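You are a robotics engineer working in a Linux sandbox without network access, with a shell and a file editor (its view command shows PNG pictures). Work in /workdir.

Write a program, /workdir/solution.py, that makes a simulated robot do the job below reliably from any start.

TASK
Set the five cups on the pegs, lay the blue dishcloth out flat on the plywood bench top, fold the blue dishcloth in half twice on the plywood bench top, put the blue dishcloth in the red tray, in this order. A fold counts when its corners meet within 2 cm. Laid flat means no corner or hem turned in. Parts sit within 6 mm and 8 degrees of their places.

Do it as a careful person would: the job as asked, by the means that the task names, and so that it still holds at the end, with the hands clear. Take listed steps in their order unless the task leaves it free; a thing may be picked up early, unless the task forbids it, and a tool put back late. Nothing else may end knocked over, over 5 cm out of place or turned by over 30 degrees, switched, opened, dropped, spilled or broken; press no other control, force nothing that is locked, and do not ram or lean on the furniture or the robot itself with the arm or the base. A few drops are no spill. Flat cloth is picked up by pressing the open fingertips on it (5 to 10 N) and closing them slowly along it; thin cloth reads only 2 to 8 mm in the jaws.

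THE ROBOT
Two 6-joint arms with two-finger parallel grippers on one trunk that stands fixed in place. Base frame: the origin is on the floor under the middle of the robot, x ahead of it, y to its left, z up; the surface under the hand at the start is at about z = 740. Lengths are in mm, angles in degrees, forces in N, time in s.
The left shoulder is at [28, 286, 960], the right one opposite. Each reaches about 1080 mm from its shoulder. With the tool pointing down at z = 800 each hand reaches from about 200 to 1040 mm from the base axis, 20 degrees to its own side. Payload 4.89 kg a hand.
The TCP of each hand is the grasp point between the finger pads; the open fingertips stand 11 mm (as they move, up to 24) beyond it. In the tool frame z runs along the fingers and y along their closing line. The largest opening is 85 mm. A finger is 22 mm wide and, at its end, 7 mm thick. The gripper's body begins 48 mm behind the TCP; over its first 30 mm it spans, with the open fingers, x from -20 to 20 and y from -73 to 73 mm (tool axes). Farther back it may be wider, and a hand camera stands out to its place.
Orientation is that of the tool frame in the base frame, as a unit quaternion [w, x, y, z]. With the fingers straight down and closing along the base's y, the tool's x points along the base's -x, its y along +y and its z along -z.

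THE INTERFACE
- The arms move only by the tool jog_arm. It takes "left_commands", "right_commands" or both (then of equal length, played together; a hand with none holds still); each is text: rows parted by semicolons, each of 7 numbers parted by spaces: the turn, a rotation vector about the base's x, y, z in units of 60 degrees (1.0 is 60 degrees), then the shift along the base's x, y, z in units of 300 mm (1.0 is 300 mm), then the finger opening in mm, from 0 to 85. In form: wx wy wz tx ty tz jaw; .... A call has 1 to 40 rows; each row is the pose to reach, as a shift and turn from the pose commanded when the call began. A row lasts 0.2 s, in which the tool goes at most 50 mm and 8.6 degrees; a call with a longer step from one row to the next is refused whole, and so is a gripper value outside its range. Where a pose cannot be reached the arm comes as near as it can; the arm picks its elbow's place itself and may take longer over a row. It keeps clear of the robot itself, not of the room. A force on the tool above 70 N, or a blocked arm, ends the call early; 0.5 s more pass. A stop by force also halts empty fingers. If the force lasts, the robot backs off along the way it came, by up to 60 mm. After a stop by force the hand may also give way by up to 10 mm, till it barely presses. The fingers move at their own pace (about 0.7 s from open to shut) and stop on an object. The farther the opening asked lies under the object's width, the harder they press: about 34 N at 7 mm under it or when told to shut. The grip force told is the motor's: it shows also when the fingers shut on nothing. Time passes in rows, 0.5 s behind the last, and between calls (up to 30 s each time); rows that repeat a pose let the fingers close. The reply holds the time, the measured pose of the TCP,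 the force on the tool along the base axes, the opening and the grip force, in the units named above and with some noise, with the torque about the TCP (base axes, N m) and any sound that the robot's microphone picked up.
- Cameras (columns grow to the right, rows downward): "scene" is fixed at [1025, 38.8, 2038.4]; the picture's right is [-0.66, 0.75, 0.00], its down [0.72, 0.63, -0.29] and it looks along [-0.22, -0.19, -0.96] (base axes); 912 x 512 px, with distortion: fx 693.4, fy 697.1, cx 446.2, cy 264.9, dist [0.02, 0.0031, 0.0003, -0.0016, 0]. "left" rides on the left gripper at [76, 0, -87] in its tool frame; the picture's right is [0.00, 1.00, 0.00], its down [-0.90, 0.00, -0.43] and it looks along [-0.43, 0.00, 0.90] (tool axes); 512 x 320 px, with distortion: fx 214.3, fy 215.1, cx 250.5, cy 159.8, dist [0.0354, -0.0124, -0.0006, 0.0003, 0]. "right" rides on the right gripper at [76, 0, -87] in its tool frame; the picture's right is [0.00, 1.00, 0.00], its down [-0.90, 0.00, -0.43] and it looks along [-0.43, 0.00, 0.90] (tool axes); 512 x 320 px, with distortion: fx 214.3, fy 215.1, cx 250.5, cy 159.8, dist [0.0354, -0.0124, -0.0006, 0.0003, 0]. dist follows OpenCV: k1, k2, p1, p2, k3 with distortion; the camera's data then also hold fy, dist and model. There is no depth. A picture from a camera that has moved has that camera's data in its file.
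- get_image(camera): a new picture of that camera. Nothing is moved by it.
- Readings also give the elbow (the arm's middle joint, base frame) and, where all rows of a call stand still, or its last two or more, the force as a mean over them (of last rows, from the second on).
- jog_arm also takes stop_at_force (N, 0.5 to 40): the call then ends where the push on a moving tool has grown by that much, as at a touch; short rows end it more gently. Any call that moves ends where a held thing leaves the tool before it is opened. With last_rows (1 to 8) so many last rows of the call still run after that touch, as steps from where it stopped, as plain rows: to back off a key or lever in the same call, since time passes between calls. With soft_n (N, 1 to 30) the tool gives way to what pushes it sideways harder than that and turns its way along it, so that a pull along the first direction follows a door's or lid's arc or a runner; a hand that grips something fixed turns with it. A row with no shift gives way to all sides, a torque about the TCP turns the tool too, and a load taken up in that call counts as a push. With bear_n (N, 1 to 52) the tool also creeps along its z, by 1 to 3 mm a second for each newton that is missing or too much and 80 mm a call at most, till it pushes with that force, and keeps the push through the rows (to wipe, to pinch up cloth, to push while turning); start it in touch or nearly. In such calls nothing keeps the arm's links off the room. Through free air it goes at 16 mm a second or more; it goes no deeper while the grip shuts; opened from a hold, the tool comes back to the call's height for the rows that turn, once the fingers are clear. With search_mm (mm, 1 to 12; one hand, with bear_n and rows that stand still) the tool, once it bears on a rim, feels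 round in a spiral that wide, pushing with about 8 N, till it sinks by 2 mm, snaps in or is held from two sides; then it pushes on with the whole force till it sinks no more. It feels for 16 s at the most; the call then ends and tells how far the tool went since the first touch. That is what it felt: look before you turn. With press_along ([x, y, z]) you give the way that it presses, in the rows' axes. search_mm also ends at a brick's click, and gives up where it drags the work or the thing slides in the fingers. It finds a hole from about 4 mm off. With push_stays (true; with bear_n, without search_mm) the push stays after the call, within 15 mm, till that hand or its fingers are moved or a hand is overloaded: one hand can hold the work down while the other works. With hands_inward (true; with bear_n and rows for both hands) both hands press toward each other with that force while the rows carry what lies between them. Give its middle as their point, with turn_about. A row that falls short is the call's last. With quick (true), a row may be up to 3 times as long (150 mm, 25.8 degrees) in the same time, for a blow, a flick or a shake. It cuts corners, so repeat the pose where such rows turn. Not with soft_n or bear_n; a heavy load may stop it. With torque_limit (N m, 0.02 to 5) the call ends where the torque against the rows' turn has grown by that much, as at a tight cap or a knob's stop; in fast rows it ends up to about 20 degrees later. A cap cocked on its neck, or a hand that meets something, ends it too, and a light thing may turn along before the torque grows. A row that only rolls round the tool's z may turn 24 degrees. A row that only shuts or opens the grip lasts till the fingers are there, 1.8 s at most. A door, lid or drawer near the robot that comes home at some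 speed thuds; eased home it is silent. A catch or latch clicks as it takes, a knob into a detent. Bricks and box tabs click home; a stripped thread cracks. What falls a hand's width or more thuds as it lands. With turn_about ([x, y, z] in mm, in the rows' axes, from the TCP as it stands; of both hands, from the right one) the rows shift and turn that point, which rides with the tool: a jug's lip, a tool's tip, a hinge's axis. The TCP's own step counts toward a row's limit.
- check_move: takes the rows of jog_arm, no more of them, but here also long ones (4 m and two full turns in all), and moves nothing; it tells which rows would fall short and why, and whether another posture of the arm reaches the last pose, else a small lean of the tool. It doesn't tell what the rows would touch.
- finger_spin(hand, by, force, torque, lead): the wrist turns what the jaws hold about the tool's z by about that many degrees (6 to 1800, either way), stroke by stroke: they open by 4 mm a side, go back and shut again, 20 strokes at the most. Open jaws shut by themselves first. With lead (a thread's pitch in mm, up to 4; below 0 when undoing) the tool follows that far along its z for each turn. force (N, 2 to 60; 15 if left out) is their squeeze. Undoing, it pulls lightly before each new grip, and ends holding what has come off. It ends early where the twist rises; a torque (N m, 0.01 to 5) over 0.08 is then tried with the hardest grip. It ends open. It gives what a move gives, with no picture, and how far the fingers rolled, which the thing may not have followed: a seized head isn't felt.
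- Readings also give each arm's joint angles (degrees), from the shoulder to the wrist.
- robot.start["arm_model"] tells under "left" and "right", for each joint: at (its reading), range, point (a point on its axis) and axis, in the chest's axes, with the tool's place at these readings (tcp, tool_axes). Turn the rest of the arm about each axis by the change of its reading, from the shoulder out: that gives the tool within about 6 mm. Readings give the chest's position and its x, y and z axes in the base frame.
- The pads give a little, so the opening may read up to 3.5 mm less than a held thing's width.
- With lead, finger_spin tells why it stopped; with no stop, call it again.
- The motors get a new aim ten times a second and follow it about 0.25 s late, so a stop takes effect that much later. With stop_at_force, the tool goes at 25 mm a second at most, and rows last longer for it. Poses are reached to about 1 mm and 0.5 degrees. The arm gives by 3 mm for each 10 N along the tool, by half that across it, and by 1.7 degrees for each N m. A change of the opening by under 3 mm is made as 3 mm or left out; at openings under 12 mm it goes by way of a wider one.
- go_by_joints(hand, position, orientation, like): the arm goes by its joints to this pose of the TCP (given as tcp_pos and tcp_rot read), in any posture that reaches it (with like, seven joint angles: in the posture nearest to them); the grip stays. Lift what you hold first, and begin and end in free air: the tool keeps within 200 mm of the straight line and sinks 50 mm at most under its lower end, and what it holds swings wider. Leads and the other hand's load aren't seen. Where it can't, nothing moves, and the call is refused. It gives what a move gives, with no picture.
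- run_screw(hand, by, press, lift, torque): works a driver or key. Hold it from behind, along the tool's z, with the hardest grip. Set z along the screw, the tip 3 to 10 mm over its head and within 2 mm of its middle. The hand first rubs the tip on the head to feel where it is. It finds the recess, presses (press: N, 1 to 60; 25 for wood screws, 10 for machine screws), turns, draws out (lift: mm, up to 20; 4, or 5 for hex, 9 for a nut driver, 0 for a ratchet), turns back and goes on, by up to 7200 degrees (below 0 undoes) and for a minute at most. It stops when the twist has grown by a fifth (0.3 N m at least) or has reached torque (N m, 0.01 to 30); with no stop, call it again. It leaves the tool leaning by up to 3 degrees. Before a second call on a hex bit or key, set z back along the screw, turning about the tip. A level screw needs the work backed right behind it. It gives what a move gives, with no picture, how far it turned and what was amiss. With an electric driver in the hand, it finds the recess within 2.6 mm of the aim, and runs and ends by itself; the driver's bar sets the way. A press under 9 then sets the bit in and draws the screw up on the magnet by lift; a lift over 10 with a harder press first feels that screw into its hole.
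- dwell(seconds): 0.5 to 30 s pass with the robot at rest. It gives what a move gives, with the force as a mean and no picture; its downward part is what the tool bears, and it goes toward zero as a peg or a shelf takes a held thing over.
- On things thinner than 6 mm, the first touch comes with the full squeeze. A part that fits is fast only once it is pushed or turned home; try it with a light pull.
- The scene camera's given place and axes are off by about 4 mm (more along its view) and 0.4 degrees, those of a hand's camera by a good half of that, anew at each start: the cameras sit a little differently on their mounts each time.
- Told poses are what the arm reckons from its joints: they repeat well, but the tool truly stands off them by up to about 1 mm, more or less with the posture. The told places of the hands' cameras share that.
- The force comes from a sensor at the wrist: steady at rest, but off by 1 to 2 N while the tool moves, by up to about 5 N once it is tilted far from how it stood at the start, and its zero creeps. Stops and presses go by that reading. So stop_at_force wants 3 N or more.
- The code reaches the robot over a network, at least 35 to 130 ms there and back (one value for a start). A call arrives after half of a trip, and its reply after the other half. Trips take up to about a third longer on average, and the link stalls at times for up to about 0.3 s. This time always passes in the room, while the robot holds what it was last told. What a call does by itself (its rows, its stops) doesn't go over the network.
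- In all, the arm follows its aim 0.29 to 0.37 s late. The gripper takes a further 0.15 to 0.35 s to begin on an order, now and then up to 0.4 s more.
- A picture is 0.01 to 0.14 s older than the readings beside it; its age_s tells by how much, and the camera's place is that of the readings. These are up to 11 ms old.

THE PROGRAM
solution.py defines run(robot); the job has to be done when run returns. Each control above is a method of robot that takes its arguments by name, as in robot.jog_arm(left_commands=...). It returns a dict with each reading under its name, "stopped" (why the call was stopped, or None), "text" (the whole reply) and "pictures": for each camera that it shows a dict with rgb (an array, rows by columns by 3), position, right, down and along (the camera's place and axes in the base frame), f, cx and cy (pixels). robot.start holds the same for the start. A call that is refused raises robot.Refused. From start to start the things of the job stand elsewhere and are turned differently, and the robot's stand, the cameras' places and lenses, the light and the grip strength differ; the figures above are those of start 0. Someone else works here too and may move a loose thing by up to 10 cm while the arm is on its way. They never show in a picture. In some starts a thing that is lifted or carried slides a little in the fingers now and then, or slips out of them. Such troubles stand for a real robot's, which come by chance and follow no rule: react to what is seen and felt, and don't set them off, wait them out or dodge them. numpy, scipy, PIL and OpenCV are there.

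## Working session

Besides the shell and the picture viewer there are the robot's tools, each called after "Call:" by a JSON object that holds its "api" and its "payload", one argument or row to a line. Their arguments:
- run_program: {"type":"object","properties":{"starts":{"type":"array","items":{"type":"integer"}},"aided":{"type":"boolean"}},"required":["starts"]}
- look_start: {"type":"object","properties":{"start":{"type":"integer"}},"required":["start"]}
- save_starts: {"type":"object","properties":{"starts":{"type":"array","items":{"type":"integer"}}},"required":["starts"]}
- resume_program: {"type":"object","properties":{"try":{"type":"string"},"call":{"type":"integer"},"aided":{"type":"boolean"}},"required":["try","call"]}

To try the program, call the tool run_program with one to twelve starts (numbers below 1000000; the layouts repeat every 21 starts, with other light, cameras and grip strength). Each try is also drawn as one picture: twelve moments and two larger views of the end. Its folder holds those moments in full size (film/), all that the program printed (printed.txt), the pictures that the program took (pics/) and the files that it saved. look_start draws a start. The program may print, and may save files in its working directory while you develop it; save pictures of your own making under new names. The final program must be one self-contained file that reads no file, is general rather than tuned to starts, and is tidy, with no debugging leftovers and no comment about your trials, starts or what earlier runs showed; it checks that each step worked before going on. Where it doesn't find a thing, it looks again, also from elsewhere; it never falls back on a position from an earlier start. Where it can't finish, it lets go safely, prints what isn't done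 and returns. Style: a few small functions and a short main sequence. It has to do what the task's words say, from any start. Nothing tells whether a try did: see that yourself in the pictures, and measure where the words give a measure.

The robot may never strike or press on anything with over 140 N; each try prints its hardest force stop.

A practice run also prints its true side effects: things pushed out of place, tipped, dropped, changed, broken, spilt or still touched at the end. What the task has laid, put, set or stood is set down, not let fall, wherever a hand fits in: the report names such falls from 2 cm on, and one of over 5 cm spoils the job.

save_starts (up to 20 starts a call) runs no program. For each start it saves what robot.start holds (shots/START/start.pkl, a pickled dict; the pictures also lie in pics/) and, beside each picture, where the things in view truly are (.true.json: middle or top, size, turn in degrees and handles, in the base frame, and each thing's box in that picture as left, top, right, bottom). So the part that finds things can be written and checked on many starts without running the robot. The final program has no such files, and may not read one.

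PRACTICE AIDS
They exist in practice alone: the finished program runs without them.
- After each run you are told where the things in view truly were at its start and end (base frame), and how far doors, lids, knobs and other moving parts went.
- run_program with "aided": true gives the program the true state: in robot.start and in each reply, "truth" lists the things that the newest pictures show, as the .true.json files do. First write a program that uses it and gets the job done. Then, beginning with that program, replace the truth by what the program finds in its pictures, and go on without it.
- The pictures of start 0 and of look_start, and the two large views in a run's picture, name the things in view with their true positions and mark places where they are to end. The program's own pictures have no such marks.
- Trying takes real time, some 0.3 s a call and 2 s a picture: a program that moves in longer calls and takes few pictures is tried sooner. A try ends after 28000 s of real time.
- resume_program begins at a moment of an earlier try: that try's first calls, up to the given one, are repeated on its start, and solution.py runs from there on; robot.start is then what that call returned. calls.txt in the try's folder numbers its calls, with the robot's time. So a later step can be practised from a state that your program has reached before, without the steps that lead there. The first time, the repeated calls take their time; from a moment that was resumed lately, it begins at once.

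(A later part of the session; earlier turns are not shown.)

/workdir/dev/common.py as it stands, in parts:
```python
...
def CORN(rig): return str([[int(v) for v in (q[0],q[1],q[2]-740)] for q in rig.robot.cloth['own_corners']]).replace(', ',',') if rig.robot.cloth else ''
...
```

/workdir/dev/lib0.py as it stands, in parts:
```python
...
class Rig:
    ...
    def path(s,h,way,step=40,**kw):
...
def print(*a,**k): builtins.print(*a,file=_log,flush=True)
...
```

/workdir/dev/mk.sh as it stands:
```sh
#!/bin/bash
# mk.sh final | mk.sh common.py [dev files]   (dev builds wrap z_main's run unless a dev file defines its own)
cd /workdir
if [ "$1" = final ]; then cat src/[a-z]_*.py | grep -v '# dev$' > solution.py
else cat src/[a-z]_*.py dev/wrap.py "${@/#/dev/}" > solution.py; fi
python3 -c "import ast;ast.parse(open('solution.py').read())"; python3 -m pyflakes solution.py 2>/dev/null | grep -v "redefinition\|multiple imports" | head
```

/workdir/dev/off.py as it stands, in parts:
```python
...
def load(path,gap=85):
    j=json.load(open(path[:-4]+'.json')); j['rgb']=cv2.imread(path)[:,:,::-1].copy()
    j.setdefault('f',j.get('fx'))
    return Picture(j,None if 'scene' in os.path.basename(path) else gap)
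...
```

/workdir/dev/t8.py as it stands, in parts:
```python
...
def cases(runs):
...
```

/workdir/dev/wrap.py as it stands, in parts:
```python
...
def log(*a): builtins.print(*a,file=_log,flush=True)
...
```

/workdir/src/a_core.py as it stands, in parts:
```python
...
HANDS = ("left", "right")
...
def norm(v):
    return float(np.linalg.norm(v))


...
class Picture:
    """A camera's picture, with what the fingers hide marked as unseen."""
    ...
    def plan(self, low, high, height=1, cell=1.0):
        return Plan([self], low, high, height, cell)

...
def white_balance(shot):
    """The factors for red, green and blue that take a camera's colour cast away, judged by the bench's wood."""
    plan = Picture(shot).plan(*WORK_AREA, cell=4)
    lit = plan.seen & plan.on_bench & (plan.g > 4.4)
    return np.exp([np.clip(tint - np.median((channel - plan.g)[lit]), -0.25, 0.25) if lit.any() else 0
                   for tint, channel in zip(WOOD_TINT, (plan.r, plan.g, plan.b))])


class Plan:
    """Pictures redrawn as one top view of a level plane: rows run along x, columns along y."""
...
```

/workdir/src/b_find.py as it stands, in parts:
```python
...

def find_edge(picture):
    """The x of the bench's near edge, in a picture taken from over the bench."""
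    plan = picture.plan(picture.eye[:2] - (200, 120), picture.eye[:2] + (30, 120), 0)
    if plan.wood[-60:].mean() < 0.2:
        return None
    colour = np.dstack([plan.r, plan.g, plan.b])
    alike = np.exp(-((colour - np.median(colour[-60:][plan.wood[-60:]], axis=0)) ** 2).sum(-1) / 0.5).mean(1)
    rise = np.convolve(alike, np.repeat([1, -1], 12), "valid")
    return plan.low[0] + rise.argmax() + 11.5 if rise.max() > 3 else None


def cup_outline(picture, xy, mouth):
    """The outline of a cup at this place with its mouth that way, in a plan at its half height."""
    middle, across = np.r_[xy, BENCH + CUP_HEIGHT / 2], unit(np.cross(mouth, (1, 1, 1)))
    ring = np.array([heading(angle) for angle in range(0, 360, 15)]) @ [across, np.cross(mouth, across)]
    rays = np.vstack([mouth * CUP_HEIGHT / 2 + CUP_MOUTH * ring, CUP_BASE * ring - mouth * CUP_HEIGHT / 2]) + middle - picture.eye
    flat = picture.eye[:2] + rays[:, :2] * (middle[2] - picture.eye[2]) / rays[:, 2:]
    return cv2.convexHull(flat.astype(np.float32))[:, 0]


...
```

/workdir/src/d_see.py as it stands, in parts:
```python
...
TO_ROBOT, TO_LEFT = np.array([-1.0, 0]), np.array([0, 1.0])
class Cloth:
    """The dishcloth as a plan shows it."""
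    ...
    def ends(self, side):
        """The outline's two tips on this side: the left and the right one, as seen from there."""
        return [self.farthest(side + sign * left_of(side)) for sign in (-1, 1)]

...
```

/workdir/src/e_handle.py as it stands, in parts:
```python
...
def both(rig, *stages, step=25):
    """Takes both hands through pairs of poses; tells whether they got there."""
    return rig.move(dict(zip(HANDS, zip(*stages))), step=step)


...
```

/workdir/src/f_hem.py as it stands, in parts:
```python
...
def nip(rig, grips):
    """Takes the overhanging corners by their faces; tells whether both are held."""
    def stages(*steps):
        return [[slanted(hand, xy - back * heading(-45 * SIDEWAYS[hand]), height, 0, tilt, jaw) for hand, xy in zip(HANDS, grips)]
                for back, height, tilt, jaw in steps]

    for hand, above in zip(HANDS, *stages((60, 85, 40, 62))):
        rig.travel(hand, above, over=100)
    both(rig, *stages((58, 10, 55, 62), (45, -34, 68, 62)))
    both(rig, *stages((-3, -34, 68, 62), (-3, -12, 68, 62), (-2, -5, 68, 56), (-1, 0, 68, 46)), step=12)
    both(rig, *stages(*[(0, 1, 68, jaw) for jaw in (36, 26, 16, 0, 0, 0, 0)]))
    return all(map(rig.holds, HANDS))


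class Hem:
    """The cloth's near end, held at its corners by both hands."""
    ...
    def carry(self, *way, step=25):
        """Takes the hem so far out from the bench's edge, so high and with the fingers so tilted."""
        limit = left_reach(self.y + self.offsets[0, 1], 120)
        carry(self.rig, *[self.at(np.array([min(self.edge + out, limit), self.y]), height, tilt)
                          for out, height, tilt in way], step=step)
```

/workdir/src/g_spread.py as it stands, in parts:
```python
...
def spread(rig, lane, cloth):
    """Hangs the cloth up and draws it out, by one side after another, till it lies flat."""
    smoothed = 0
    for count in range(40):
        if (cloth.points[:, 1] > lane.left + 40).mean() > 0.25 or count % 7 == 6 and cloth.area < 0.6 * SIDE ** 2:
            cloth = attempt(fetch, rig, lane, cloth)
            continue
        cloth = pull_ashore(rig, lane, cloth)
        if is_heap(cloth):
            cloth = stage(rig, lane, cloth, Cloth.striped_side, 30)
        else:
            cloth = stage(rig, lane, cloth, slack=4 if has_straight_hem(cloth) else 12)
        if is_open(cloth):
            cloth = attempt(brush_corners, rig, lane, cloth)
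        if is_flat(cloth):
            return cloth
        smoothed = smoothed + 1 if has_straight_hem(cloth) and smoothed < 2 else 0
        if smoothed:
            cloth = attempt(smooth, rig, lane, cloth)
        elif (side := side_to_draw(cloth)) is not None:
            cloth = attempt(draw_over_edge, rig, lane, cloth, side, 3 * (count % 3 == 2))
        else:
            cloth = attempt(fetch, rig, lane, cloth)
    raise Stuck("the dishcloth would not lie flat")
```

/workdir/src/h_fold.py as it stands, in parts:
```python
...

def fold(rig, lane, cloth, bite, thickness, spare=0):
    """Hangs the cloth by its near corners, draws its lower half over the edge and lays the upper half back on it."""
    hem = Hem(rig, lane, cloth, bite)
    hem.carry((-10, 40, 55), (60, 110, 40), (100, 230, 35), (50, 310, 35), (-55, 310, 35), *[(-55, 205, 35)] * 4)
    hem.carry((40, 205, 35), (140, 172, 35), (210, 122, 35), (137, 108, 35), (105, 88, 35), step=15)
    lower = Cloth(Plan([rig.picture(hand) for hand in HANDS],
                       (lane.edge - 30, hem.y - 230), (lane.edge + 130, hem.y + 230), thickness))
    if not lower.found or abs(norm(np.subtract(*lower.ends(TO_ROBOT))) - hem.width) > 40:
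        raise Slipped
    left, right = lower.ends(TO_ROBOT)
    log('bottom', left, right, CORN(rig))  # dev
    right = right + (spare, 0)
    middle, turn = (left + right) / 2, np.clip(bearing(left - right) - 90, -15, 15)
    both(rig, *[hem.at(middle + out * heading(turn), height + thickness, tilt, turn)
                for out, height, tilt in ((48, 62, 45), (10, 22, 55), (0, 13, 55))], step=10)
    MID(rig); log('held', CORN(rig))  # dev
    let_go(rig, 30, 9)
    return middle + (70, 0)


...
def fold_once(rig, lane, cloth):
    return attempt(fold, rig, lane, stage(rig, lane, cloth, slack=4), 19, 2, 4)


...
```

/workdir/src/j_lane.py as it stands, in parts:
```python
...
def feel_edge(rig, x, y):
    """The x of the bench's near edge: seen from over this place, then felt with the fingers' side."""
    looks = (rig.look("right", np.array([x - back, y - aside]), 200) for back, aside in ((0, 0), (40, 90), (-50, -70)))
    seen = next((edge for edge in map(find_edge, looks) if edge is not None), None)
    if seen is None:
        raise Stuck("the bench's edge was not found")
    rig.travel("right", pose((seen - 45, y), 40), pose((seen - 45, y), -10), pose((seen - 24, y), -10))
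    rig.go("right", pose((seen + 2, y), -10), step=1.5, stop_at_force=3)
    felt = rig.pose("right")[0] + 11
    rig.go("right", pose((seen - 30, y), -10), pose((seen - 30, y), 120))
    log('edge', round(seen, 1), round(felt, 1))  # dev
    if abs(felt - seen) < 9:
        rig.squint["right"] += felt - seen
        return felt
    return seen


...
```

View /workdir/dev/z.png

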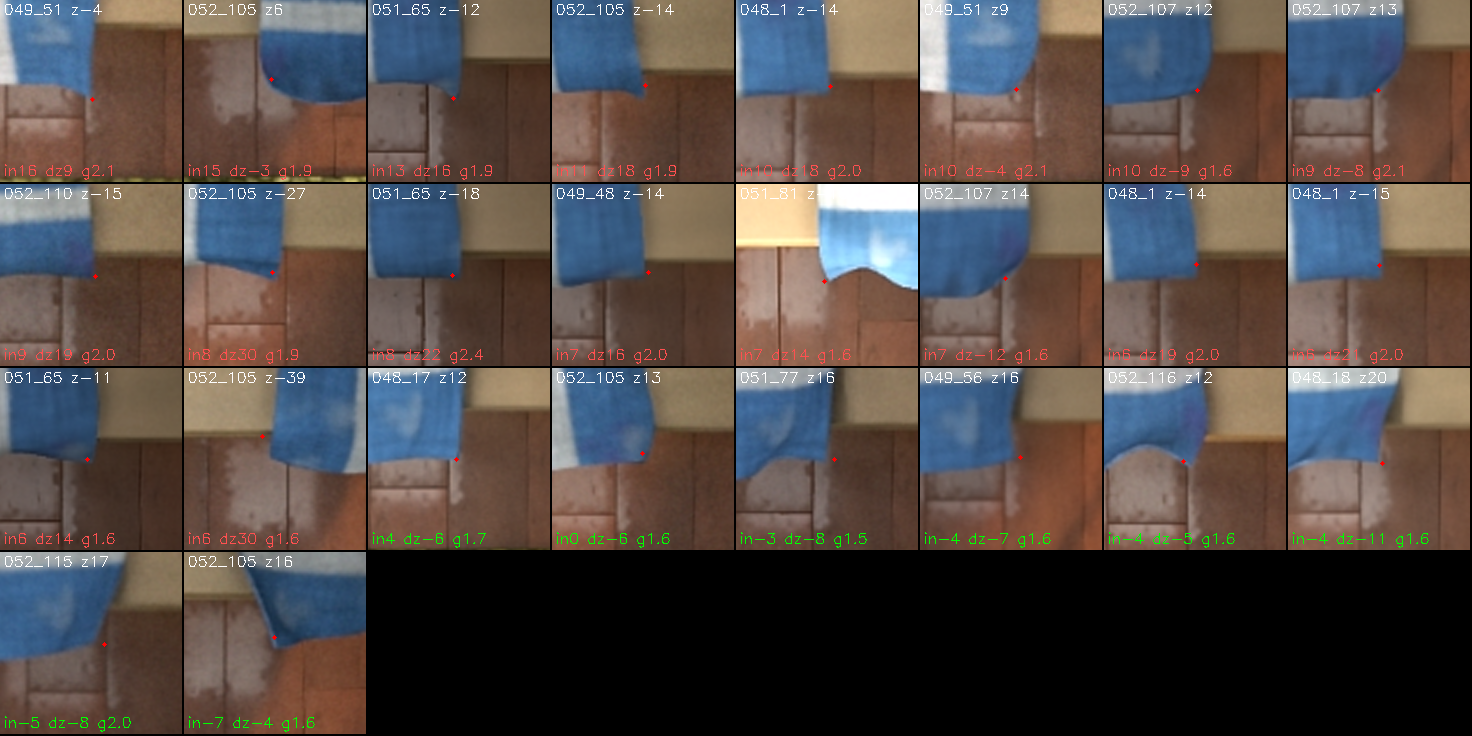

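```bash
cd /workdir; grep -E '^(##|corners|nipped)' runs/052_start107/log.txt | sed 's/area.*span [0-9]*//' | cut -c1-170 | awk 'NR<=9 || NR>=22'; echo; grep -E '^(##|corners|nipped)' runs/049_start51/log.txt | sed 's/area.*span [0-9]*//' | cut -c1-170 | tail -18
```

```text
## near 119 open 0.4 top 49 sides [217 155 145 254] short [12 13 10 37]  [[635,-440,1],[783,-493,2],[835,-434,1],[614,-300,1]]
## left 147 open 0.5 top 40 sides [266 120 187 276] short [22  3  7  4]  [[793,-441,2],[720,-449,7],[597,-309,1],[813,-318,4]]
## left 183 open 0.79 top 19 sides [232 292 241 281] short [8 3 0 1]  [[617,-479,4],[626,-315,11],[894,-319,19],[896,-525,3]]
## brush 211 open 0.96 top 21 sides [295 287 280 284] short [ 1 12  2  5]  [[612,-307,7],[891,-322,13],[885,-594,21],[619,-589,15]]
## flat 227 open 0.97 top 14 sides [294 292 283 286] short [0 3 0 3]  [[611,-307,6],[896,-319,10],[893,-601,14],[608,-597,14]]
corners [ 565.3 -311.8  563.8 -599.1] bite [6.9 7.6] [[564,-310,2],[854,-321,11],[850,-601,16],[564,-600,12]]
nipped 1.6 1.6 [[564,-309,7],[847,-316,11],[850,-599,15],[571,-593,3]]
## fold1 254 open 0.51 top 14 sides [296 145 297 144] short [1 6 0 2]  [[586,-332,13],[588,-332,1],[605,-623,1],[627,-613,14]]
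## near 262 open 0.51 top 14 sides [295 143 299 145] short [1 3 1 2]  [[600,-310,8],[601,-311,1],[602,-604,1],[625,-595,14]]
## fetch 619 open 0.54 top 38 sides [238 212 249 175] short [1 7 8 8]  [[736,-308,34],[688,-516,1],[827,-576,1],[823,-344,4]]
## near 638 open 0.3 top 39 sides [292 539 222 238] short [ 40 103 208   3]  [[644,-483,4],[784,-406,14],[751,-437,28],[618,-305,2]]
## near 652 open 0.3 top 41 sides [229 176  84 251] short [34 23 31  3]  [[630,-487,5],[786,-403,13],[753,-435,29],[617,-299,1]]
## left 688 open 0.52 top 50 sides [196 217 184 256] short [1 7 9 5]  [[749,-519,13],[652,-431,2],[607,-307,6],[827,-321,3]]
## left 716 open 0.76 top 26 sides [227 293 234 282] short [15  3  4  2]  [[623,-477,5],[632,-335,13],[907,-312,11],[905,-523,3]]
## left 730 open 0.7 top 25 sides [220 301 222 249] short [7 8 1 1]  [[626,-471,4],[642,-335,13],[905,-319,14],[905,-507,3]]
## brush 758 open 0.93 top 19 sides [291 286 276 282] short [ 1 16  0 14]  [[610,-303,6],[872,-323,15],[890,-597,6],[633,-578,19]]
## left 774 open 0.95 top 21 sides [289 294 290 286] short [0 8 3 6]  [[612,-307,5],[884,-318,21],[905,-599,7],[624,-591,20]]
## brush 802 open 0.92 top 19 sides [277 283 292 294] short [6 1 7 1]  [[891,-303,7],[876,-580,17],[596,-572,1],[602,-318,19]]
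## left 818 open 0.93 top 20 sides [277 290 292 291] short [ 3  1 13  1]  [[863,-275,6],[861,-556,17],[575,-548,1],[574,-294,20]]
## face 846 open 0.91 top 27 sides [297 259 268 286] short [2 6 1 3]  [[894,-595,11],[615,-594,18],[609,-305,5],[893,-321,12]]
corners [ 569.3 -308.1  573.8 -598.4] bite [4.9 2.6] [[853,-603,10],[572,-595,17],[567,-308,-10],[852,-318,13]]
corners [ 566.3 -307.   562.8 -593.1] bite [7.9 9.6] [[848,-604,9],[563,-593,13],[564,-307,-10],[849,-318,13]]
nipped 2.3 2.1 [[848,-604,9],[571,-588,5],[562,-313,7],[849,-318,13]]
## brush 917 open 0.98 top 15 sides [298 285 285 292] short [ 2 10  3  2]  [[896,-602,7],[619,-589,11],[602,-302,2],[892,-313,15]]
## flat 933 open 1.0 top 15 sides [300 290 288 292] short [2 7 2 1]  [[897,-603,5],[613,-594,15],[602,-302,2],[893,-312,13]]
corners [ 562.1 -305.3  571.  -595.8] bite [8.5 4. ] [[857,-599,6],[570,-594,14],[560,-304,-10],[848,-309,14]]
nipped 1.6 1.6 [[854,-598,6],[574,-588,2],[558,-308,9],[847,-308,14]]
## fold1 960 open 0.51 top 16 sides [296 142 299 143] short [1 4 0 3]  [[594,-603,2],[617,-591,12],[593,-312,8],[596,-310,1]]
## swung 972 open 0.51 top 15 sides [147 293 145 299] short [4 1 2 0]  [[898,-466,2],[886,-442,12],[608,-464,7],[605,-462,1]]
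corners [ 556.3 -320.1  560.8 -464.1] bite [12.8 10.1] [[853,-465,2],[841,-442,12],[560,-465,2],[561,-461,-10]]
nipped 2.3 2.3 [[853,-465,2],[841,-442,12],[559,-465,12],[559,-461,10]]
## fold2 997 open 0.27 top 21 sides [150 149 150 149] short [0 2 4 1]  [[619,-459,4],[620,-451,1],[621,-462,12],[618,-458,6]]
corners [ 554.  -317.1  556.1 -462.1] bite [15. 14.] [[555,-460,-7],[567,-450,-15],[556,-463,8],[555,-459,-6]]
nipped 4.4 4.8 [[554,-461,12],[569,-444,4],[557,-463,15],[554,-460,13]]
## tray 1025 open 0.27 top 26 sides [153 148 152 150] short [1 2 2 3]  [[817,-160,10],[832,-142,5],[823,-163,14],[818,-160,12]]

## left 180 open 0.64 top 33 sides [103 265 287 280] short [1 3 3 7]  [[862,-271,2],[639,-404,6],[606,-508,1],[834,-550,1]]
## face 208 open 0.69 top 29 sides [290 297 301 139] short [ 4  1 10  1]  [[893,-554,5],[710,-339,4],[634,-270,1],[599,-558,7]]
corners [ 567.7 -280.4  555.9 -567.6] bite [ 5.8 13.4] [[846,-541,5],[646,-341,4],[568,-280,-9],[553,-568,-4]]
nipped 1.7 2.1 [[846,-541,5],[645,-341,4],[564,-280,8],[565,-558,5]]
## brush 249 open 0.97 top 11 sides [292 288 289 287] short [1 7 3 2]  [[905,-585,10],[909,-295,7],[623,-278,1],[620,-559,11]]
## left 265 open 0.99 top 14 sides [304 289 288 292] short [9 6 3 2]  [[943,-552,7],[945,-260,7],[653,-251,1],[653,-539,14]]
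## brush 289 open 0.98 top 14 sides [293 294 284 284] short [2 2 2 2]  [[901,-566,6],[895,-274,7],[607,-274,11],[609,-562,14]]
## flat 305 open 0.98 top 14 sides [296 294 286 287] short [0 3 2 1]  [[901,-566,6],[895,-273,6],[607,-274,11],[608,-562,14]]
corners [ 562.  -272.1  559.6 -559.2] bite [8.6 9.9] [[854,-568,6],[852,-275,6],[560,-272,4],[560,-561,9]]
nipped 1.7 2.1 [[854,-567,6],[851,-275,6],[561,-272,9],[569,-556,5]]
## fold1 332 open 0.51 top 15 sides [293 143 300 146] short [0 4 2 2]  [[616,-584,1],[597,-291,1],[597,-294,13],[628,-574,15]]
## swung 344 open 0.5 top 14 sides [146 292 145 299] short [3 1 1 1]  [[896,-438,1],[603,-434,1],[606,-434,12],[886,-424,14]]
corners [ 557.2 -288.9  557.4 -432.9] bite [12.1 11.9] [[851,-437,1],[562,-433,-12],[556,-434,3],[841,-423,14]]
nipped 2.3 2.7 [[851,-437,1],[558,-433,11],[557,-434,13],[841,-423,14]]
## fold2 369 open 0.26 top 19 sides [150 149 150 149] short [5 2 1 1]  [[617,-437,7],[613,-438,7],[613,-438,19],[620,-438,1]]
corners [ 554.3 -292.6  554.3 -436.1] bite [15. 15.] [[559,-437,-1],[554,-437,-2],[553,-437,9],[572,-434,-12]]
nipped 4.0 4.8 [[559,-436,11],[554,-436,13],[555,-437,15],[576,-423,2]]
## tray 397 open 0.26 top 25 sides [148 155 155 152] short [1 1 3 2]  [[826,-174,9],[822,-174,10],[825,-174,21],[841,-162,5]]
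```

```bash
cd /workdir; cat > dev/f4.py <<'E'
# second fold: the four corners about their mean (order: upper outer, upper inner, lower inner, lower outer)
import sys,glob,re,json,numpy as np
def C(l): return np.array(json.loads(l[l.index('[['):].strip()),float)
f=lambda v:'('+','.join(f'{x:3.0f}' for x in v)+')'
R=[];T=[]
for run in sys.argv[1:]:
  for d in sorted(glob.glob(f'/workdir/runs/{run}_*')):
    A=open(d+'/log.txt').read().split('\n'); L=[l for l in A if re.match('bottom|held|nipped|corners|## (flat|fold|tray|swung)',l) and '[[' in l]
    for i,l in enumerate(L):
        if not (l.startswith('## swung') and len(L)>i+5 and L[i+5].startswith('## fold2')): continue
        b1=C(L[max(k for k in range(i) if L[k].startswith('bottom'))]); e=C(L[i+5])
        top=sorted(np.argsort(-b1[:,2])[:2],key=lambda k:-b1[k,1]); bot=sorted(np.argsort(b1[:,2])[:2],key=lambda k:-b1[k,1])
        o=[top[0],bot[0],bot[1],top[1]]; R.append(e[o]-e.mean(0))
        if len(L)>i+8 and L[i+8].startswith('## tray'): t=C(L[i+8]); T.append(t[o]-t.mean(0))
for X in (R,T):
    X=np.array(X); print(len(X),'mean',*[f(v) for v in X.mean(0)],'sd',*[f(v) for v in X.std(0)])
E
python3 dev/f4.py 048 049; python3 dev/f4.py 051;  python3 dev/f4.py 052
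```

```text
23 mean ( -0,  1,  6) ( -1, -1,  1) ( -1,  3, -3) (  3, -3, -4) sd (  2,  3,  3) (  3,  2,  2) (  3,  5,  2) (  3,  4,  2)
21 mean (  3, -1,  5) ( -1, -1,  2) ( -3,  3, -2) (  1, -1, -4) sd (  2,  3,  2) (  2,  2,  2) (  3,  5,  1) (  3,  4,  2)
12 mean (  1,  2,  4) ( -2, -2,  2) (  0, -2, -2) (  1,  2, -4) sd (  3,  4,  1) (  2,  2,  1) (  2,  3,  1) (  4,  6,  1)
12 mean (  3,  1,  4) ( -1, -1,  2) ( -1, -2, -2) ( -0,  2, -4) sd (  3,  4,  1) (  2,  3,  1) (  1,  3,  1) (  4,  6,  1)
16 mean (  1,  3,  5) ( -1, -1,  2) ( -1, -2, -2) (  1,  1, -6) sd (  3,  5,  2) (  3,  3,  2) (  2,  3,  2) (  3,  6,  3)
12 mean (  3, -0,  4) ( -1, -1,  2) ( -2, -1, -2) (  0,  2, -4) sd (  2,  4,  1) (  2,  2,  1) (  2,  3,  1) (  4,  6,  2)
```

```bash
cd /workdir; python3 dev/t7.py 052_start105 052_start106 052_start107 052_start108 052_start109 052_start111 052_start113 052_start116
```

```text
(no output)
```

View /workdir/dev/z.png

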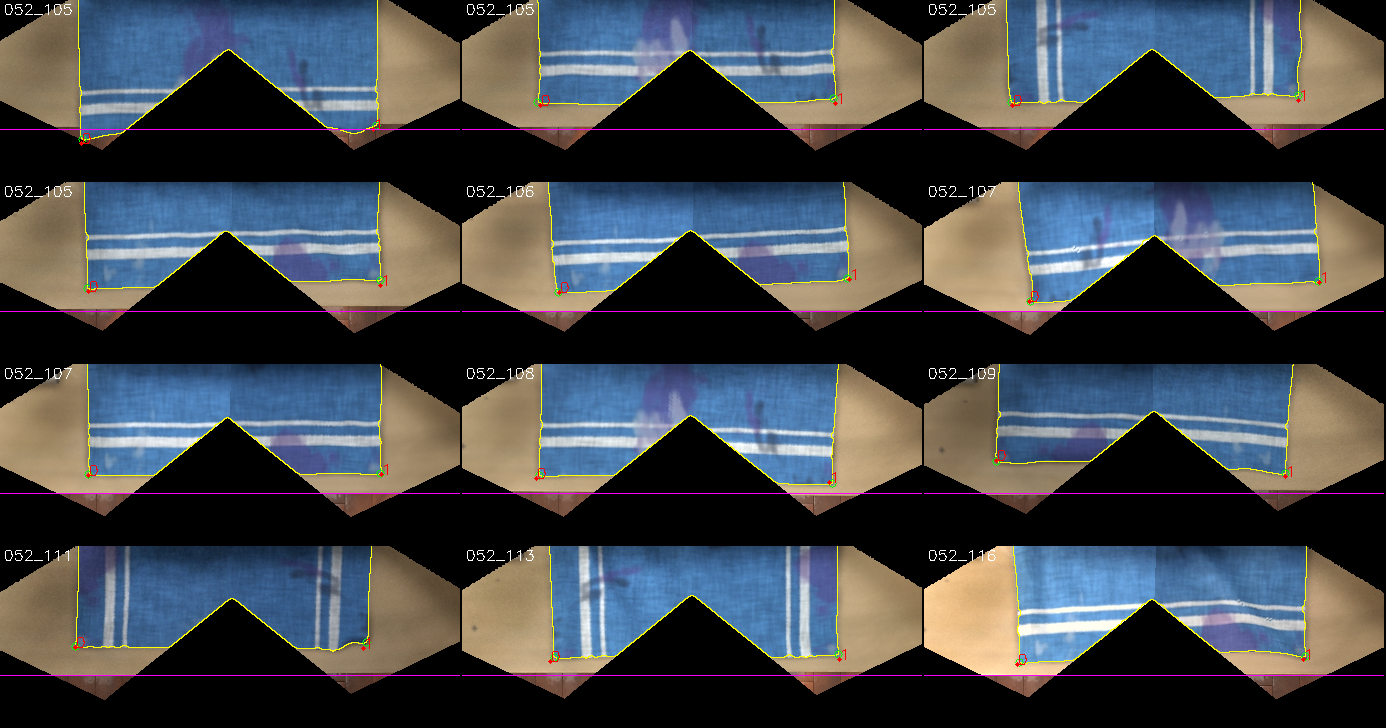

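```bash
cd /workdir; python3 - <<'E'
p='src/b_find.py'; s=open(p).read()
a=s.index('def find_edge'); b=s.index('def cup_outline')
s=s[:a]+'''def find_edge(plan):
    """The x of the bench's near edge, in a plan whose far quarter lies on the bench."""
    far = np.s_[-len(plan.seen) // 4:]
    if plan.wood[far].sum() <= 0.2 * plan.seen[far].sum():
        return None
    colour = np.dstack([plan.r, plan.g, plan.b])
    alike = np.exp(-((colour - np.median(colour[far][plan.wood[far]], axis=0)) ** 2).sum(-1) / 0.5)
    rise = np.convolve(alike.sum(1) / (plan.seen.sum(1) + 1), np.repeat([1, -1], 8), "valid")
    return plan.low[0] + rise.argmax() + 7.5 if rise.max() > 2 else None


'''+s[b:]
open(p,'w').write(s)
E
cat > dev/t9.py <<'E'
import sys; sys.path.insert(0,'/workdir/dev'); from t7 import *
E0=[];E1=[]
for name,second,P,edge,y,seen,b in cases(['052']):
    off=[find_edge(p.plan((edge-16,p.eye[1]-70),(edge+16,p.eye[1]+70),0)) for p in P]
    off=np.array([np.nan if o is None else o-edge for o in off])
    print(name,int(second),'err',b[:,0]+0.5-seen[:,0],'edge',off,'rest',b[:,0]+0.5-seen[:,0]+off)
    if not second: E0.append(b[:,0]+0.5-seen[:,0]); E1.append(E0[-1]+off)
print(np.mean(E0,0),np.std(E0,0),np.nanmean(E1,0),np.nanstd(E1,0))
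# the wide look
for d in sorted(glob.glob('/workdir/runs/05[12]_*')+glob.glob('/workdir/runs/04[89]_*')):
    A=open(d+'/log.txt').read().split('\n'); pics=sorted(glob.glob(d+'/pics/*.png'),key=lambda f:int(f.split('/')[-1].split('_')[0]))[3:]; k=0
    for l in A:
        if l.startswith('  p'): k+=1
        if l.startswith('edge'):
            p=Picture(load(pics[k-1]).shot,85,white_balance(load(d+'/pics/000_right.png').shot)); e=find_edge(p.plan(p.eye[:2]-(200,120),p.eye[:2]+(30,120),0))
            print(None if e is None else round(e-float(l.split()[1])),end=' ')
E
python3 dev/t9.py
```

```text
052_105 0 err [-3.9 -3.9] edge [2.5 5.5] rest [-1.4  1.6]
052_105 1 err [-7.9  1.1] edge [2.5 5.5] rest [-5.4  6.6]
052_105 0 err [-2.9 -4.9] edge [2.5 5.5] rest [-0.4  0.6]
052_105 1 err [-7.9 -0.9] edge [2.5 5.5] rest [-5.4  4.6]
052_105 0 err [-2.9 -4.9] edge [2.5 5.5] rest [-0.4  0.6]
052_105 1 err [ 4.1 -4.9] edge [2.5 5.5] rest [6.6 0.6]
052_105 0 err [-2.9 -4.9] edge [2.5 5.5] rest [-0.4  0.6]
052_105 1 err [ 3.1 -3.9] edge [2.5 5.5] rest [5.6 1.6]
052_106 0 err [ 0.3 -0.7] edge [-0.5  0.5] rest [-0.2 -0.2]
052_106 1 err [-6.7  1.3] edge [-0.5  0.5] rest [-7.2  1.8]
052_107 0 err [ 0.4 -0.6] edge [-0.5 -0.5] rest [-0.1 -1.1]
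052_107 0 err [-0.6 -0.6] edge [-0.5 -0.5] rest [-1.1 -1.1]
052_107 1 err [-0.6 -1.6] edge [-0.5 -0.5] rest [-1.1 -2.1]
052_108 0 err [-2.7  1.3] edge [ 1.5 -2.5] rest [-1.2 -1.2]
052_108 1 err [-4.7  4.3] edge [ 1.5 -2.5] rest [-3.2  1.8]
052_109 0 err [ 0.6 -3.4] edge [-1.5  2.5] rest [-0.9 -0.9]
052_109 1 err [-0.4  4.6] edge [-1.5  2.5] rest [-1.9  7.1]
052_110 0 err [-4.4 -0.4] edge [ 3.5 -0.5] rest [-0.9 -0.9]
052_110 1 err [ 7.6 -2.4] edge [2.5 0.5] rest [10.1 -1.9]
052_111 0 err [-0.7 -5.7] edge [-0.5  2.5] rest [-1.2 -3.2]
052_111 1 err [-1.7 -2.7] edge [-0.5  2.5] rest [-2.2 -0.2]
052_112 0 err [-1.3 -1.3] edge [-0.5  0.5] rest [-1.8 -0.8]
052_112 1 err [-5.3 -2.3] edge [-0.5  1.5] rest [-5.8 -0.8]
052_113 0 err [-3.5 -4.5] edge [2.5 3.5] rest [-1. -1.]
052_113 1 err [ 3.5 -3.5] edge [2.5 3.5] rest [6. 0.]
052_114 0 err [-3.3 -0.3] edge [1.5 1.5] rest [-1.8  1.2]
052_114 1 err [-13.3  -0.3] edge [1.5 1.5] rest [-11.8   1.2]
052_114 0 err [-3.3  0.7] edge [1.5 1.5] rest [-1.8  2.2]
052_114 1 err [-9.3  0.7] edge [1.5 1.5] rest [-7.8  2.2]
052_115 0 err [-1.4 -4.4] edge [0.5 2.5] rest [-0.9 -1.9]
052_115 0 err [-1.4 -3.4] edge [0.5 2.5] rest [-0.9 -0.9]
052_115 1 err [ 4.6 -3.4] edge [0.5 2.5] rest [ 5.1 -0.9]
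052_116 0 err [-1.5 -2.5] edge [-0.5  0.5] rest [-2. -2.]
052_116 1 err [-9.5 -3.5] edge [-0.5  1.5] rest [-10.  -2.]
[-2.  -2.5] [1.5 2.2] [-1.  -0.5] [0.6 1.3]
0 0 0 0 1 0 0 0 0 0 0 0 0 0 0 0 0 0 0 0 0 0 1 0 0 0 0 0 0 0 0 0 0 0 0 0 0 0 0 0 0 1 0 0 0 0 0 
```

```bash
cd /workdir; python3 - <<'E'
p='src/j_lane.py'; s=open(p).read()
s=s.replace('''    seen = next((edge for edge in map(find_edge, looks) if edge is not None), None)
''','''    plans = (picture.plan(picture.eye[:2] - (200, 120), picture.eye[:2] + (30, 120), 0) for picture in looks)
    seen = next((edge for edge in map(find_edge, plans) if edge is not None), None)
''')
open(p,'w').write(s)
p='src/h_fold.py'; s=open(p).read()
a=s.index('def fold('); b=s.index("    middle, turn = (left")
s=s[:a]+'''def edge_picture(rig, hand, edge):
    """A hand's picture, with the camera's place put right by where it shows the bench's edge."""
    picture = rig.picture(hand)
    seen = find_edge(picture.plan((edge - 16, picture.eye[1] - 70), (edge + 16, picture.eye[1] + 70), 0))
    if seen is not None:
        picture.eye[0] += edge - seen
    return picture


def fold(rig, lane, cloth, overhang, thickness, spare=(0, 0)):
    """Hangs the cloth by its near corners, draws its lower half over the edge and lays the upper half back on it."""
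    hem = Hem(rig, lane, cloth, overhang)
    hem.carry((-10, 40, 55), (60, 110, 40), (100, 230, 35), (50, 310, 35), (-55, 310, 35), *[(-55, 205, 35)] * 4)
    hem.carry((40, 205, 35), (140, 172, 35), (210, 122, 35), (137, 108, 35), (105, 88, 35), step=15)
    lower = Cloth(Plan([edge_picture(rig, hand, lane.edge) for hand in HANDS],
                       (lane.edge - 30, hem.y - 230), (lane.edge + 130, hem.y + 230), thickness))
    if not lower.found or abs(norm(np.subtract(*lower.ends(TO_ROBOT))) - hem.width) > 40:
        raise Slipped
    log('bottom', *lower.ends(TO_ROBOT), CORN(rig))  # dev
    left, right = lower.ends(TO_ROBOT) - np.outer(spare, TO_ROBOT)
'''+s[b:]
s=s.replace("def fold(rig, lane, cloth, overhang,","def fold(rig, lane, cloth, jut,").replace("Hem(rig, lane, cloth, overhang)","Hem(rig, lane, cloth, jut)")
s=s.replace("19, 2, 4)","19, 2, (-2, 3))")
open(p,'w').write(s)
p='src/f_hem.py'; s=open(p).read()
s=s.replace('''    both(rig, *stages((-3, -34, 68, 62), (-3, -12, 68, 62), (-2, -5, 68, 56), (-1, 0, 68, 46)), step=12)
    both(rig, *stages(*[(0, 1, 68, jaw) for jaw in (36, 26, 16, 0, 0, 0, 0)]))
''','''    both(rig, *stages((-3, -34, 68, 62)), step=12)
    closing = (-3, -34, 48), (-3, -28, 42), (-3, -22, 35), (-3, -16, 28), (-2, -11, 21), (-1, -6, 14), *[(0, 1, 0)] * 4
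    both(rig, *stages(*[(back, height, 68, jaw) for back, height, jaw in closing]))
''').replace('''    """Takes the overhanging corners by their faces; tells whether both are held."""''','''    """Takes the overhanging corners by their faces, the upper fingers stroking outward; tells whether both are held."""''')
open(p,'w').write(s)
p='src/g_spread.py'; s=open(p).read()
s=s.replace("range(40)","range(70)")
open(p,'w').write(s)
E
dev/mk.sh common.py m5.py
```

```text
(no output)
```

Call:
{"api": "run_program", "payload": {
  "starts": [107,51,65,1,110,116],
  "aided": true
}}

```text
start 107: the program ran to its end; ended at 1920 s after 868 calls; force stops 6, the hardest at 109 N; side effects: none; picture: runs/053_start107/film.png
truly, at the start (base frame, mm): cup drainer middle [714.0, -146.0, 761.0], turned -88.0 degrees; green dosing cup middle [676.0, 117.0, 760.0], turned 152.0 degrees; green dosing cup middle [634.0, -15.0, 760.0], turned 141.0 degrees; green dosing cup middle [642.0, -132.0, 760.0], turned 175.0 degrees; green dosing cup middle [637.0, -238.0, 760.0], turned -93.0 degrees; green dosing cup middle [705.0, -387.0, 760.0], turned -1.0 degrees; blue dishcloth middle [950.0, -340.0, 756.0], its own corners [[910.0, -286.0, 741.0], [892.0, -412.0, 763.0], [962.0, -446.0, 741.0], [1015.0, -217.0, 741.0]], 34% lying open; plywood bench top top [888.0, -336.0, 740.0], turned -90.0 degrees; cloth tray top [896.0, -95.0, 744.0], turned -90.0 degrees; white squeeze bottle middle [748.0, 90.0, 778.0], turned -82.0 degrees; purple tip cap middle [663.0, 187.0, 748.0], turned -180.0 degrees; pink nozzle middle [728.0, 177.0, 757.0], turned -180.0 degrees; black tip cap middle [663.0, 242.0, 748.0], turned -180.0 degrees; purple squeeze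 bottle middle [838.0, 90.0, 778.0], turned -101.0 degrees; white nozzle middle [728.0, 239.0, 757.0], turned 180.0 degrees; white tip cap middle [663.0, 297.0, 748.0], turned -180.0 degrees
truly, at the end (base frame, mm): cup drainer middle [714.0, -146.0, 761.0], turned -88.0 degrees; green dosing cup middle [712.0, -37.0, 772.0], turned -159.0 degrees; green dosing cup middle [714.0, -92.0, 772.0], turned -138.0 degrees; green dosing cup middle [716.0, -148.0, 772.0], turned -104.0 degrees; green dosing cup middle [718.0, -202.0, 772.0], turned -23.0 degrees; green dosing cup middle [719.0, -255.0, 772.0], turned 0.0 degrees; blue dishcloth middle [706.0, -448.0, 743.0], its own corners [[581.0, -302.0, 741.0], [847.0, -302.0, 741.0], [854.0, -594.0, 741.0], [560.0, -585.0, 749.0]], 93% lying open; plywood bench top top [888.0, -336.0, 740.0], turned -90.0 degrees; cloth tray top [896.0, -95.0, 744.0], turned -90.0 degrees; black tip cap middle [663.0, 242.0, 748.0], turned -180.0 degrees; purple tip cap middle [663.0, 187.0, 748.0], turned -180.0 degrees; white tip cap middle [663.0, 297.0, 748.0], turned -180.0 degrees; pink tip cap middle [663.0, 352.0, 748.0], turned -180.0 degrees; white nozzle middle [728.0, 239.0, 757.0], turned 180.0 degrees; pink nozzle middle [728.0, 177.0, 757.0], turned -180.0 degrees; black nozzle middle [728.0, 301.0, 757.0], turned 180.0 degrees
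Stopped: the right hand was stopped on its way.
Not done: the first fold, the second fold, putting the dishcloth in the tray.

start 51: the program ran to its end; ended at 2204 s after 998 calls; force stops 45, the hardest at 107 N; side effects: none; picture: runs/053_start51/film.png
truly, at the start (base frame, mm): cup drainer middle [724.0, -110.0, 761.0], turned -84.0 degrees; green dosing cup middle [672.0, 99.0, 760.0], turned 24.0 degrees; green dosing cup middle [628.0, -147.0, 760.0], turned -166.0 degrees; green dosing cup middle [623.0, -215.0, 760.0], turned 166.0 degrees; green dosing cup middle [705.0, -452.0, 760.0], turned -85.0 degrees; green dosing cup middle [658.0, -326.0, 760.0], turned -159.0 degrees; blue dishcloth middle [904.0, -316.0, 759.0], its own corners [[858.0, -259.0, 741.0], [827.0, -387.0, 750.0], [909.0, -411.0, 741.0], [985.0, -247.0, 741.0]], 32% lying open; plywood bench top top [888.0, -336.0, 740.0], turned -90.0 degrees; cloth tray top [896.0, -95.0, 744.0], turned -90.0 degrees; white squeeze bottle middle [748.0, 90.0, 778.0], turned -82.0 degrees; purple squeeze bottle middle [838.0, 90.0, 778.0], turned -101.0 degrees; purple tip cap middle [663.0, 187.0, 748.0], turned -180.0 degrees; pink nozzle middle [728.0, 177.0, 757.0], turned -180.0 degrees; black tip cap middle [663.0, 242.0, 748.0], turned -180.0 degrees; white nozzle middle [728.0, 239.0, 757.0], turned 180.0 degrees; red tray middle [896.0, -95.0, 752.0], turned -90.0 degrees
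truly, at the end (base frame, mm): cup drainer middle [724.0, -110.0, 761.0], turned -84.0 degrees; green dosing cup middle [713.0, 0.0, 772.0], turned 64.0 degrees; green dosing cup middle [719.0, -55.0, 772.0], turned -116.0 degrees; green dosing cup middle [725.0, -111.0, 772.0], turned 167.0 degrees; green dosing cup middle [736.0, -220.0, 772.0], turned -84.0 degrees; green dosing cup middle [731.0, -166.0, 772.0], turned -159.0 degrees; blue dishcloth middle [707.0, -426.0, 741.0], its own corners [[564.0, -281.0, 738.0], [563.0, -568.0, 727.0], [857.0, -571.0, 745.0], [854.0, -283.0, 751.0]], 98% lying open; plywood bench top top [888.0, -336.0, 740.0], turned -90.0 degrees; cloth tray top [896.0, -95.0, 744.0], turned -90.0 degrees; black tip cap middle [663.0, 242.0, 748.0], turned -180.0 degrees; purple tip cap middle [663.0, 187.0, 748.0], turned -180.0 degrees; white tip cap middle [663.0, 297.0, 748.0], turned -180.0 degrees; pink tip cap middle [663.0, 352.0, 748.0], turned -180.0 degrees; white nozzle middle [728.0, 239.0, 757.0], turned 180.0 degrees; pink nozzle middle [728.0, 177.0, 757.0], turned -180.0 degrees; black nozzle middle [728.0, 301.0, 757.0], turned 180.0 degrees
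Stopped: the left hand was stopped on its way.
Not done: the first fold, the second fold, putting the dishcloth in the tray.

start 65: the program ran to its end; ended at 2062 s after 993 calls; force stops 6, the hardest at 119 N; side effects: none; picture: runs/053_start65/film.png
truly, at the start (base frame, mm): cup drainer middle [714.0, -146.0, 761.0], turned -88.0 degrees; green dosing cup middle [676.0, 117.0, 760.0], turned 152.0 degrees; green dosing cup middle [634.0, -15.0, 760.0], turned 141.0 degrees; green dosing cup middle [642.0, -132.0, 760.0], turned 175.0 degrees; green dosing cup middle [637.0, -238.0, 760.0], turned -93.0 degrees; green dosing cup middle [705.0, -387.0, 760.0], turned -1.0 degrees; blue dishcloth middle [950.0, -340.0, 756.0], its own corners [[910.0, -286.0, 741.0], [892.0, -412.0, 763.0], [962.0, -446.0, 741.0], [1015.0, -217.0, 741.0]], 34% lying open; plywood bench top top [888.0, -336.0, 740.0], turned -90.0 degrees; cloth tray top [896.0, -95.0, 744.0], turned -90.0 degrees; white squeeze bottle middle [748.0, 90.0, 778.0], turned -82.0 degrees; purple tip cap middle [663.0, 187.0, 748.0], turned -180.0 degrees; pink nozzle middle [728.0, 177.0, 757.0], turned -180.0 degrees; black tip cap middle [663.0, 242.0, 748.0], turned -180.0 degrees; white nozzle middle [728.0, 239.0, 757.0], turned 180.0 degrees; purple squeeze bottle middle [838.0, 90.0, 778.0], turned -101.0 degrees; white tip cap middle [663.0, 297.0, 748.0], turned -180.0 degrees
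truly, at the end (base frame, mm): cup drainer middle [714.0, -146.0, 761.0], turned -88.0 degrees; green dosing cup middle [718.0, -257.0, 772.0], turned -163.0 degrees; green dosing cup middle [712.0, -38.0, 772.0], turned -137.0 degrees; green dosing cup middle [713.0, -94.0, 772.0], turned -95.0 degrees; green dosing cup middle [714.0, -148.0, 772.0], turned -23.0 degrees; green dosing cup middle [715.0, -201.0, 772.0], turned 0.0 degrees; blue dishcloth middle [886.0, -118.0, 748.0], its own corners [[819.0, -190.0, 756.0], [816.0, -188.0, 754.0], [824.0, -194.0, 752.0], [826.0, -196.0, 745.0]], 26% lying open; plywood bench top top [888.0, -336.0, 740.0], turned -90.0 degrees; cloth tray top [896.0, -95.0, 744.0], turned -90.0 degrees; black tip cap middle [663.0, 242.0, 748.0], turned -180.0 degrees; purple tip cap middle [663.0, 187.0, 748.0], turned -180.0 degrees; white tip cap middle [663.0, 297.0, 748.0], turned -180.0 degrees; pink tip cap middle [663.0, 352.0, 748.0], turned -180.0 degrees; white nozzle middle [728.0, 239.0, 757.0], turned 180.0 degrees; pink nozzle middle [728.0, 177.0, 757.0], turned -180.0 degrees; black nozzle middle [728.0, 301.0, 757.0], turned 180.0 degrees
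Done.

start 1: the program ran to its end; ended at 1192 s after 520 calls; force stops 12, the hardest at 113 N; side effects: none; picture: runs/053_start1/film.png
truly, at the start (base frame, mm): cup drainer middle [732.0, -141.0, 761.0], turned -91.0 degrees; green dosing cup middle [632.0, -237.0, 760.0], turned 62.0 degrees; green dosing cup middle [636.0, 16.0, 760.0], turned -167.0 degrees; green dosing cup middle [619.0, -165.0, 760.0], turned -178.0 degrees; green dosing cup middle [692.0, -405.0, 760.0], turned -137.0 degrees; green dosing cup middle [652.0, -95.0, 760.0], turned 81.0 degrees; blue dishcloth middle [907.0, -357.0, 760.0], its own corners [[879.0, -286.0, 741.0], [855.0, -410.0, 754.0], [874.0, -400.0, 772.0], [1010.0, -342.0, 741.0]], 24% lying open; cloth tray top [896.0, -95.0, 744.0], turned -90.0 degrees; white squeeze bottle middle [748.0, 90.0, 778.0], turned -82.0 degrees; purple tip cap middle [663.0, 187.0, 748.0], turned 180.0 degrees; pink nozzle middle [728.0, 177.0, 757.0], turned 180.0 degrees; purple squeeze bottle middle [838.0, 90.0, 778.0], turned -101.0 degrees; black tip cap middle [663.0, 242.0, 748.0], turned 180.0 degrees; white nozzle middle [728.0, 239.0, 757.0], turned 180.0 degrees; white tip cap middle [663.0, 297.0, 748.0], turned 180.0 degrees; black nozzle middle [728.0, 301.0, 757.0], turned 180.0 degrees
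truly, at the end (base frame, mm): cup drainer middle [732.0, -141.0, 761.0], turned -91.0 degrees; green dosing cup middle [733.0, -196.0, 772.0], turned 122.0 degrees; green dosing cup middle [736.0, -32.0, 772.0], turned -107.0 degrees; green dosing cup middle [734.0, -141.0, 772.0], turned -177.0 degrees; green dosing cup middle [733.0, -251.0, 772.0], turned -136.0 degrees; green dosing cup middle [735.0, -87.0, 772.0], turned 152.0 degrees; blue dishcloth middle [693.0, -438.0, 740.0], its own corners [[843.0, -578.0, 752.0], [559.0, -584.0, 721.0], [563.0, -297.0, 711.0], [829.0, -296.0, 757.0]], 93% lying open; plywood bench top top [888.0, -337.0, 740.0], turned -90.0 degrees; cloth tray top [896.0, -95.0, 744.0], turned -90.0 degrees; black tip cap middle [663.0, 242.0, 748.0], turned 180.0 degrees; purple tip cap middle [663.0, 187.0, 748.0], turned 180.0 degrees; white tip cap middle [663.0, 297.0, 748.0], turned 180.0 degrees; pink tip cap middle [663.0, 352.0, 748.0], turned 180.0 degrees; white nozzle middle [728.0, 239.0, 757.0], turned 180.0 degrees; pink nozzle middle [728.0, 177.0, 757.0], turned 180.0 degrees; black nozzle middle [728.0, 301.0, 757.0], turned 180.0 degrees
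Stopped: the left hand was stopped on its way.
Not done: the first fold, the second fold, putting the dishcloth in the tray.

start 110: the program ran to its end; ended at 3661 s after 1667 calls; force stops 49, the hardest at 125 N; side effects: none; picture: runs/053_start110/film.png
truly, at the start (base frame, mm): cup drainer middle [716.0, -350.0, 761.0], turned 94.0 degrees; green dosing cup middle [731.0, -52.0, 760.0], turned -77.0 degrees; green dosing cup middle [718.0, 22.0, 760.0], turned -125.0 degrees; green dosing cup middle [627.0, -28.0, 760.0], turned 130.0 degrees; green dosing cup middle [651.0, -103.0, 760.0], turned -119.0 degrees; green dosing cup middle [630.0, -339.0, 760.0], turned 140.0 degrees; blue dishcloth middle [878.0, -332.0, 761.0], its own corners [[833.0, -263.0, 741.0], [816.0, -376.0, 762.0], [839.0, -397.0, 763.0], [975.0, -305.0, 741.0]], 26% lying open; plywood bench top top [888.0, -336.0, 740.0], turned -90.0 degrees; cloth tray top [896.0, -95.0, 744.0], turned -90.0 degrees; purple tip cap middle [663.0, 187.0, 748.0], turned -180.0 degrees; white squeeze bottle middle [748.0, 90.0, 778.0], turned -82.0 degrees; black tip cap middle [663.0, 242.0, 748.0], turned -180.0 degrees; pink nozzle middle [728.0, 177.0, 757.0], turned -180.0 degrees; white nozzle middle [728.0, 239.0, 757.0], turned 180.0 degrees; white tip cap middle [663.0, 297.0, 748.0], turned -180.0 degrees; purple squeeze bottle middle [838.0, 90.0, 778.0], turned -101.0 degrees
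truly, at the end (base frame, mm): cup drainer middle [716.0, -141.0, 761.0], turned 94.0 degrees; green dosing cup middle [715.0, -140.0, 772.0], turned 3.0 degrees; green dosing cup middle [707.0, -30.0, 772.0], turned 24.0 degrees; green dosing cup middle [711.0, -87.0, 772.0], turned 130.0 degrees; green dosing cup middle [719.0, -196.0, 772.0], turned -119.0 degrees; green dosing cup middle [724.0, -250.0, 772.0], turned -151.0 degrees; blue dishcloth middle [723.0, -429.0, 742.0], its own corners [[577.0, -572.0, 744.0], [581.0, -288.0, 749.0], [871.0, -284.0, 741.0], [869.0, -578.0, 741.0]], 97% lying open; plywood bench top top [888.0, -336.0, 740.0], turned -90.0 degrees; cloth tray top [896.0, -95.0, 744.0], turned -90.0 degrees; black tip cap middle [663.0, 242.0, 748.0], turned -180.0 degrees; purple tip cap middle [663.0, 187.0, 748.0], turned -180.0 degrees; white tip cap middle [663.0, 297.0, 748.0], turned -180.0 degrees; white nozzle middle [728.0, 239.0, 757.0], turned 180.0 degrees; pink nozzle middle [728.0, 177.0, 757.0], turned -180.0 degrees; black nozzle middle [728.0, 301.0, 757.0], turned 180.0 degrees; white squeeze bottle middle [748.0, 90.0, 778.0], turned -82.0 degrees
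Not done: putting the drainer back.
Not done: the first fold, the second fold, putting the dishcloth in the tray.

start 116: the program ran to its end; ended at 1983 s after 877 calls; force stops 25, the hardest at 116 N; side effects: none; picture: runs/053_start116/film.png
truly, at the start (base frame, mm): cup drainer middle [723.0, -130.0, 761.0], turned -90.0 degrees; green dosing cup middle [637.0, -48.0, 760.0], turned 104.0 degrees; green dosing cup middle [650.0, -347.0, 760.0], turned 88.0 degrees; green dosing cup middle [669.0, 100.0, 760.0], turned -167.0 degrees; green dosing cup middle [646.0, -171.0, 760.0], turned 178.0 degrees; green dosing cup middle [731.0, -373.0, 760.0], turned 113.0 degrees; blue dishcloth middle [908.0, -380.0, 761.0], its own corners [[873.0, -304.0, 741.0], [842.0, -419.0, 761.0], [870.0, -431.0, 767.0], [1010.0, -368.0, 741.0]], 24% lying open; plywood bench top top [888.0, -336.0, 740.0], turned -90.0 degrees; cloth tray top [896.0, -95.0, 744.0], turned -90.0 degrees; white squeeze bottle middle [748.0, 90.0, 778.0], turned -82.0 degrees; purple tip cap middle [663.0, 187.0, 748.0], turned -180.0 degrees; pink nozzle middle [728.0, 177.0, 757.0], turned -180.0 degrees; black tip cap middle [663.0, 242.0, 748.0], turned -180.0 degrees; white nozzle middle [728.0, 239.0, 757.0], turned 180.0 degrees; white tip cap middle [663.0, 297.0, 748.0], turned -180.0 degrees; purple squeeze bottle middle [838.0, 90.0, 778.0], turned -101.0 degrees
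truly, at the end (base frame, mm): cup drainer middle [723.0, -130.0, 761.0], turned -90.0 degrees; green dosing cup middle [725.0, -76.0, 772.0], turned 173.0 degrees; green dosing cup middle [725.0, -186.0, 772.0], turned 148.0 degrees; green dosing cup middle [725.0, -21.0, 772.0], turned -136.0 degrees; green dosing cup middle [725.0, -132.0, 772.0], turned -104.0 degrees; green dosing cup middle [725.0, -240.0, 772.0], turned 108.0 degrees; blue dishcloth middle [701.0, -435.0, 741.0], its own corners [[555.0, -572.0, 720.0], [840.0, -588.0, 742.0], [858.0, -295.0, 746.0], [570.0, -285.0, 732.0]], 96% lying open; plywood bench top top [888.0, -336.0, 740.0], turned -90.0 degrees; cloth tray top [896.0, -95.0, 744.0], turned -90.0 degrees; black tip cap middle [663.0, 242.0, 748.0], turned -180.0 degrees; purple tip cap middle [663.0, 187.0, 748.0], turned -180.0 degrees; white tip cap middle [663.0, 297.0, 748.0], turned -180.0 degrees; pink tip cap middle [663.0, 352.0, 748.0], turned -180.0 degrees; white nozzle middle [728.0, 239.0, 757.0], turned 180.0 degrees; pink nozzle middle [728.0, 177.0, 757.0], turned -180.0 degrees; black nozzle middle [728.0, 301.0, 757.0], turned 180.0 degrees
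Stopped: the right hand was stopped on its way.
Not done: the first fold, the second fold, putting the dishcloth in the tray.
```

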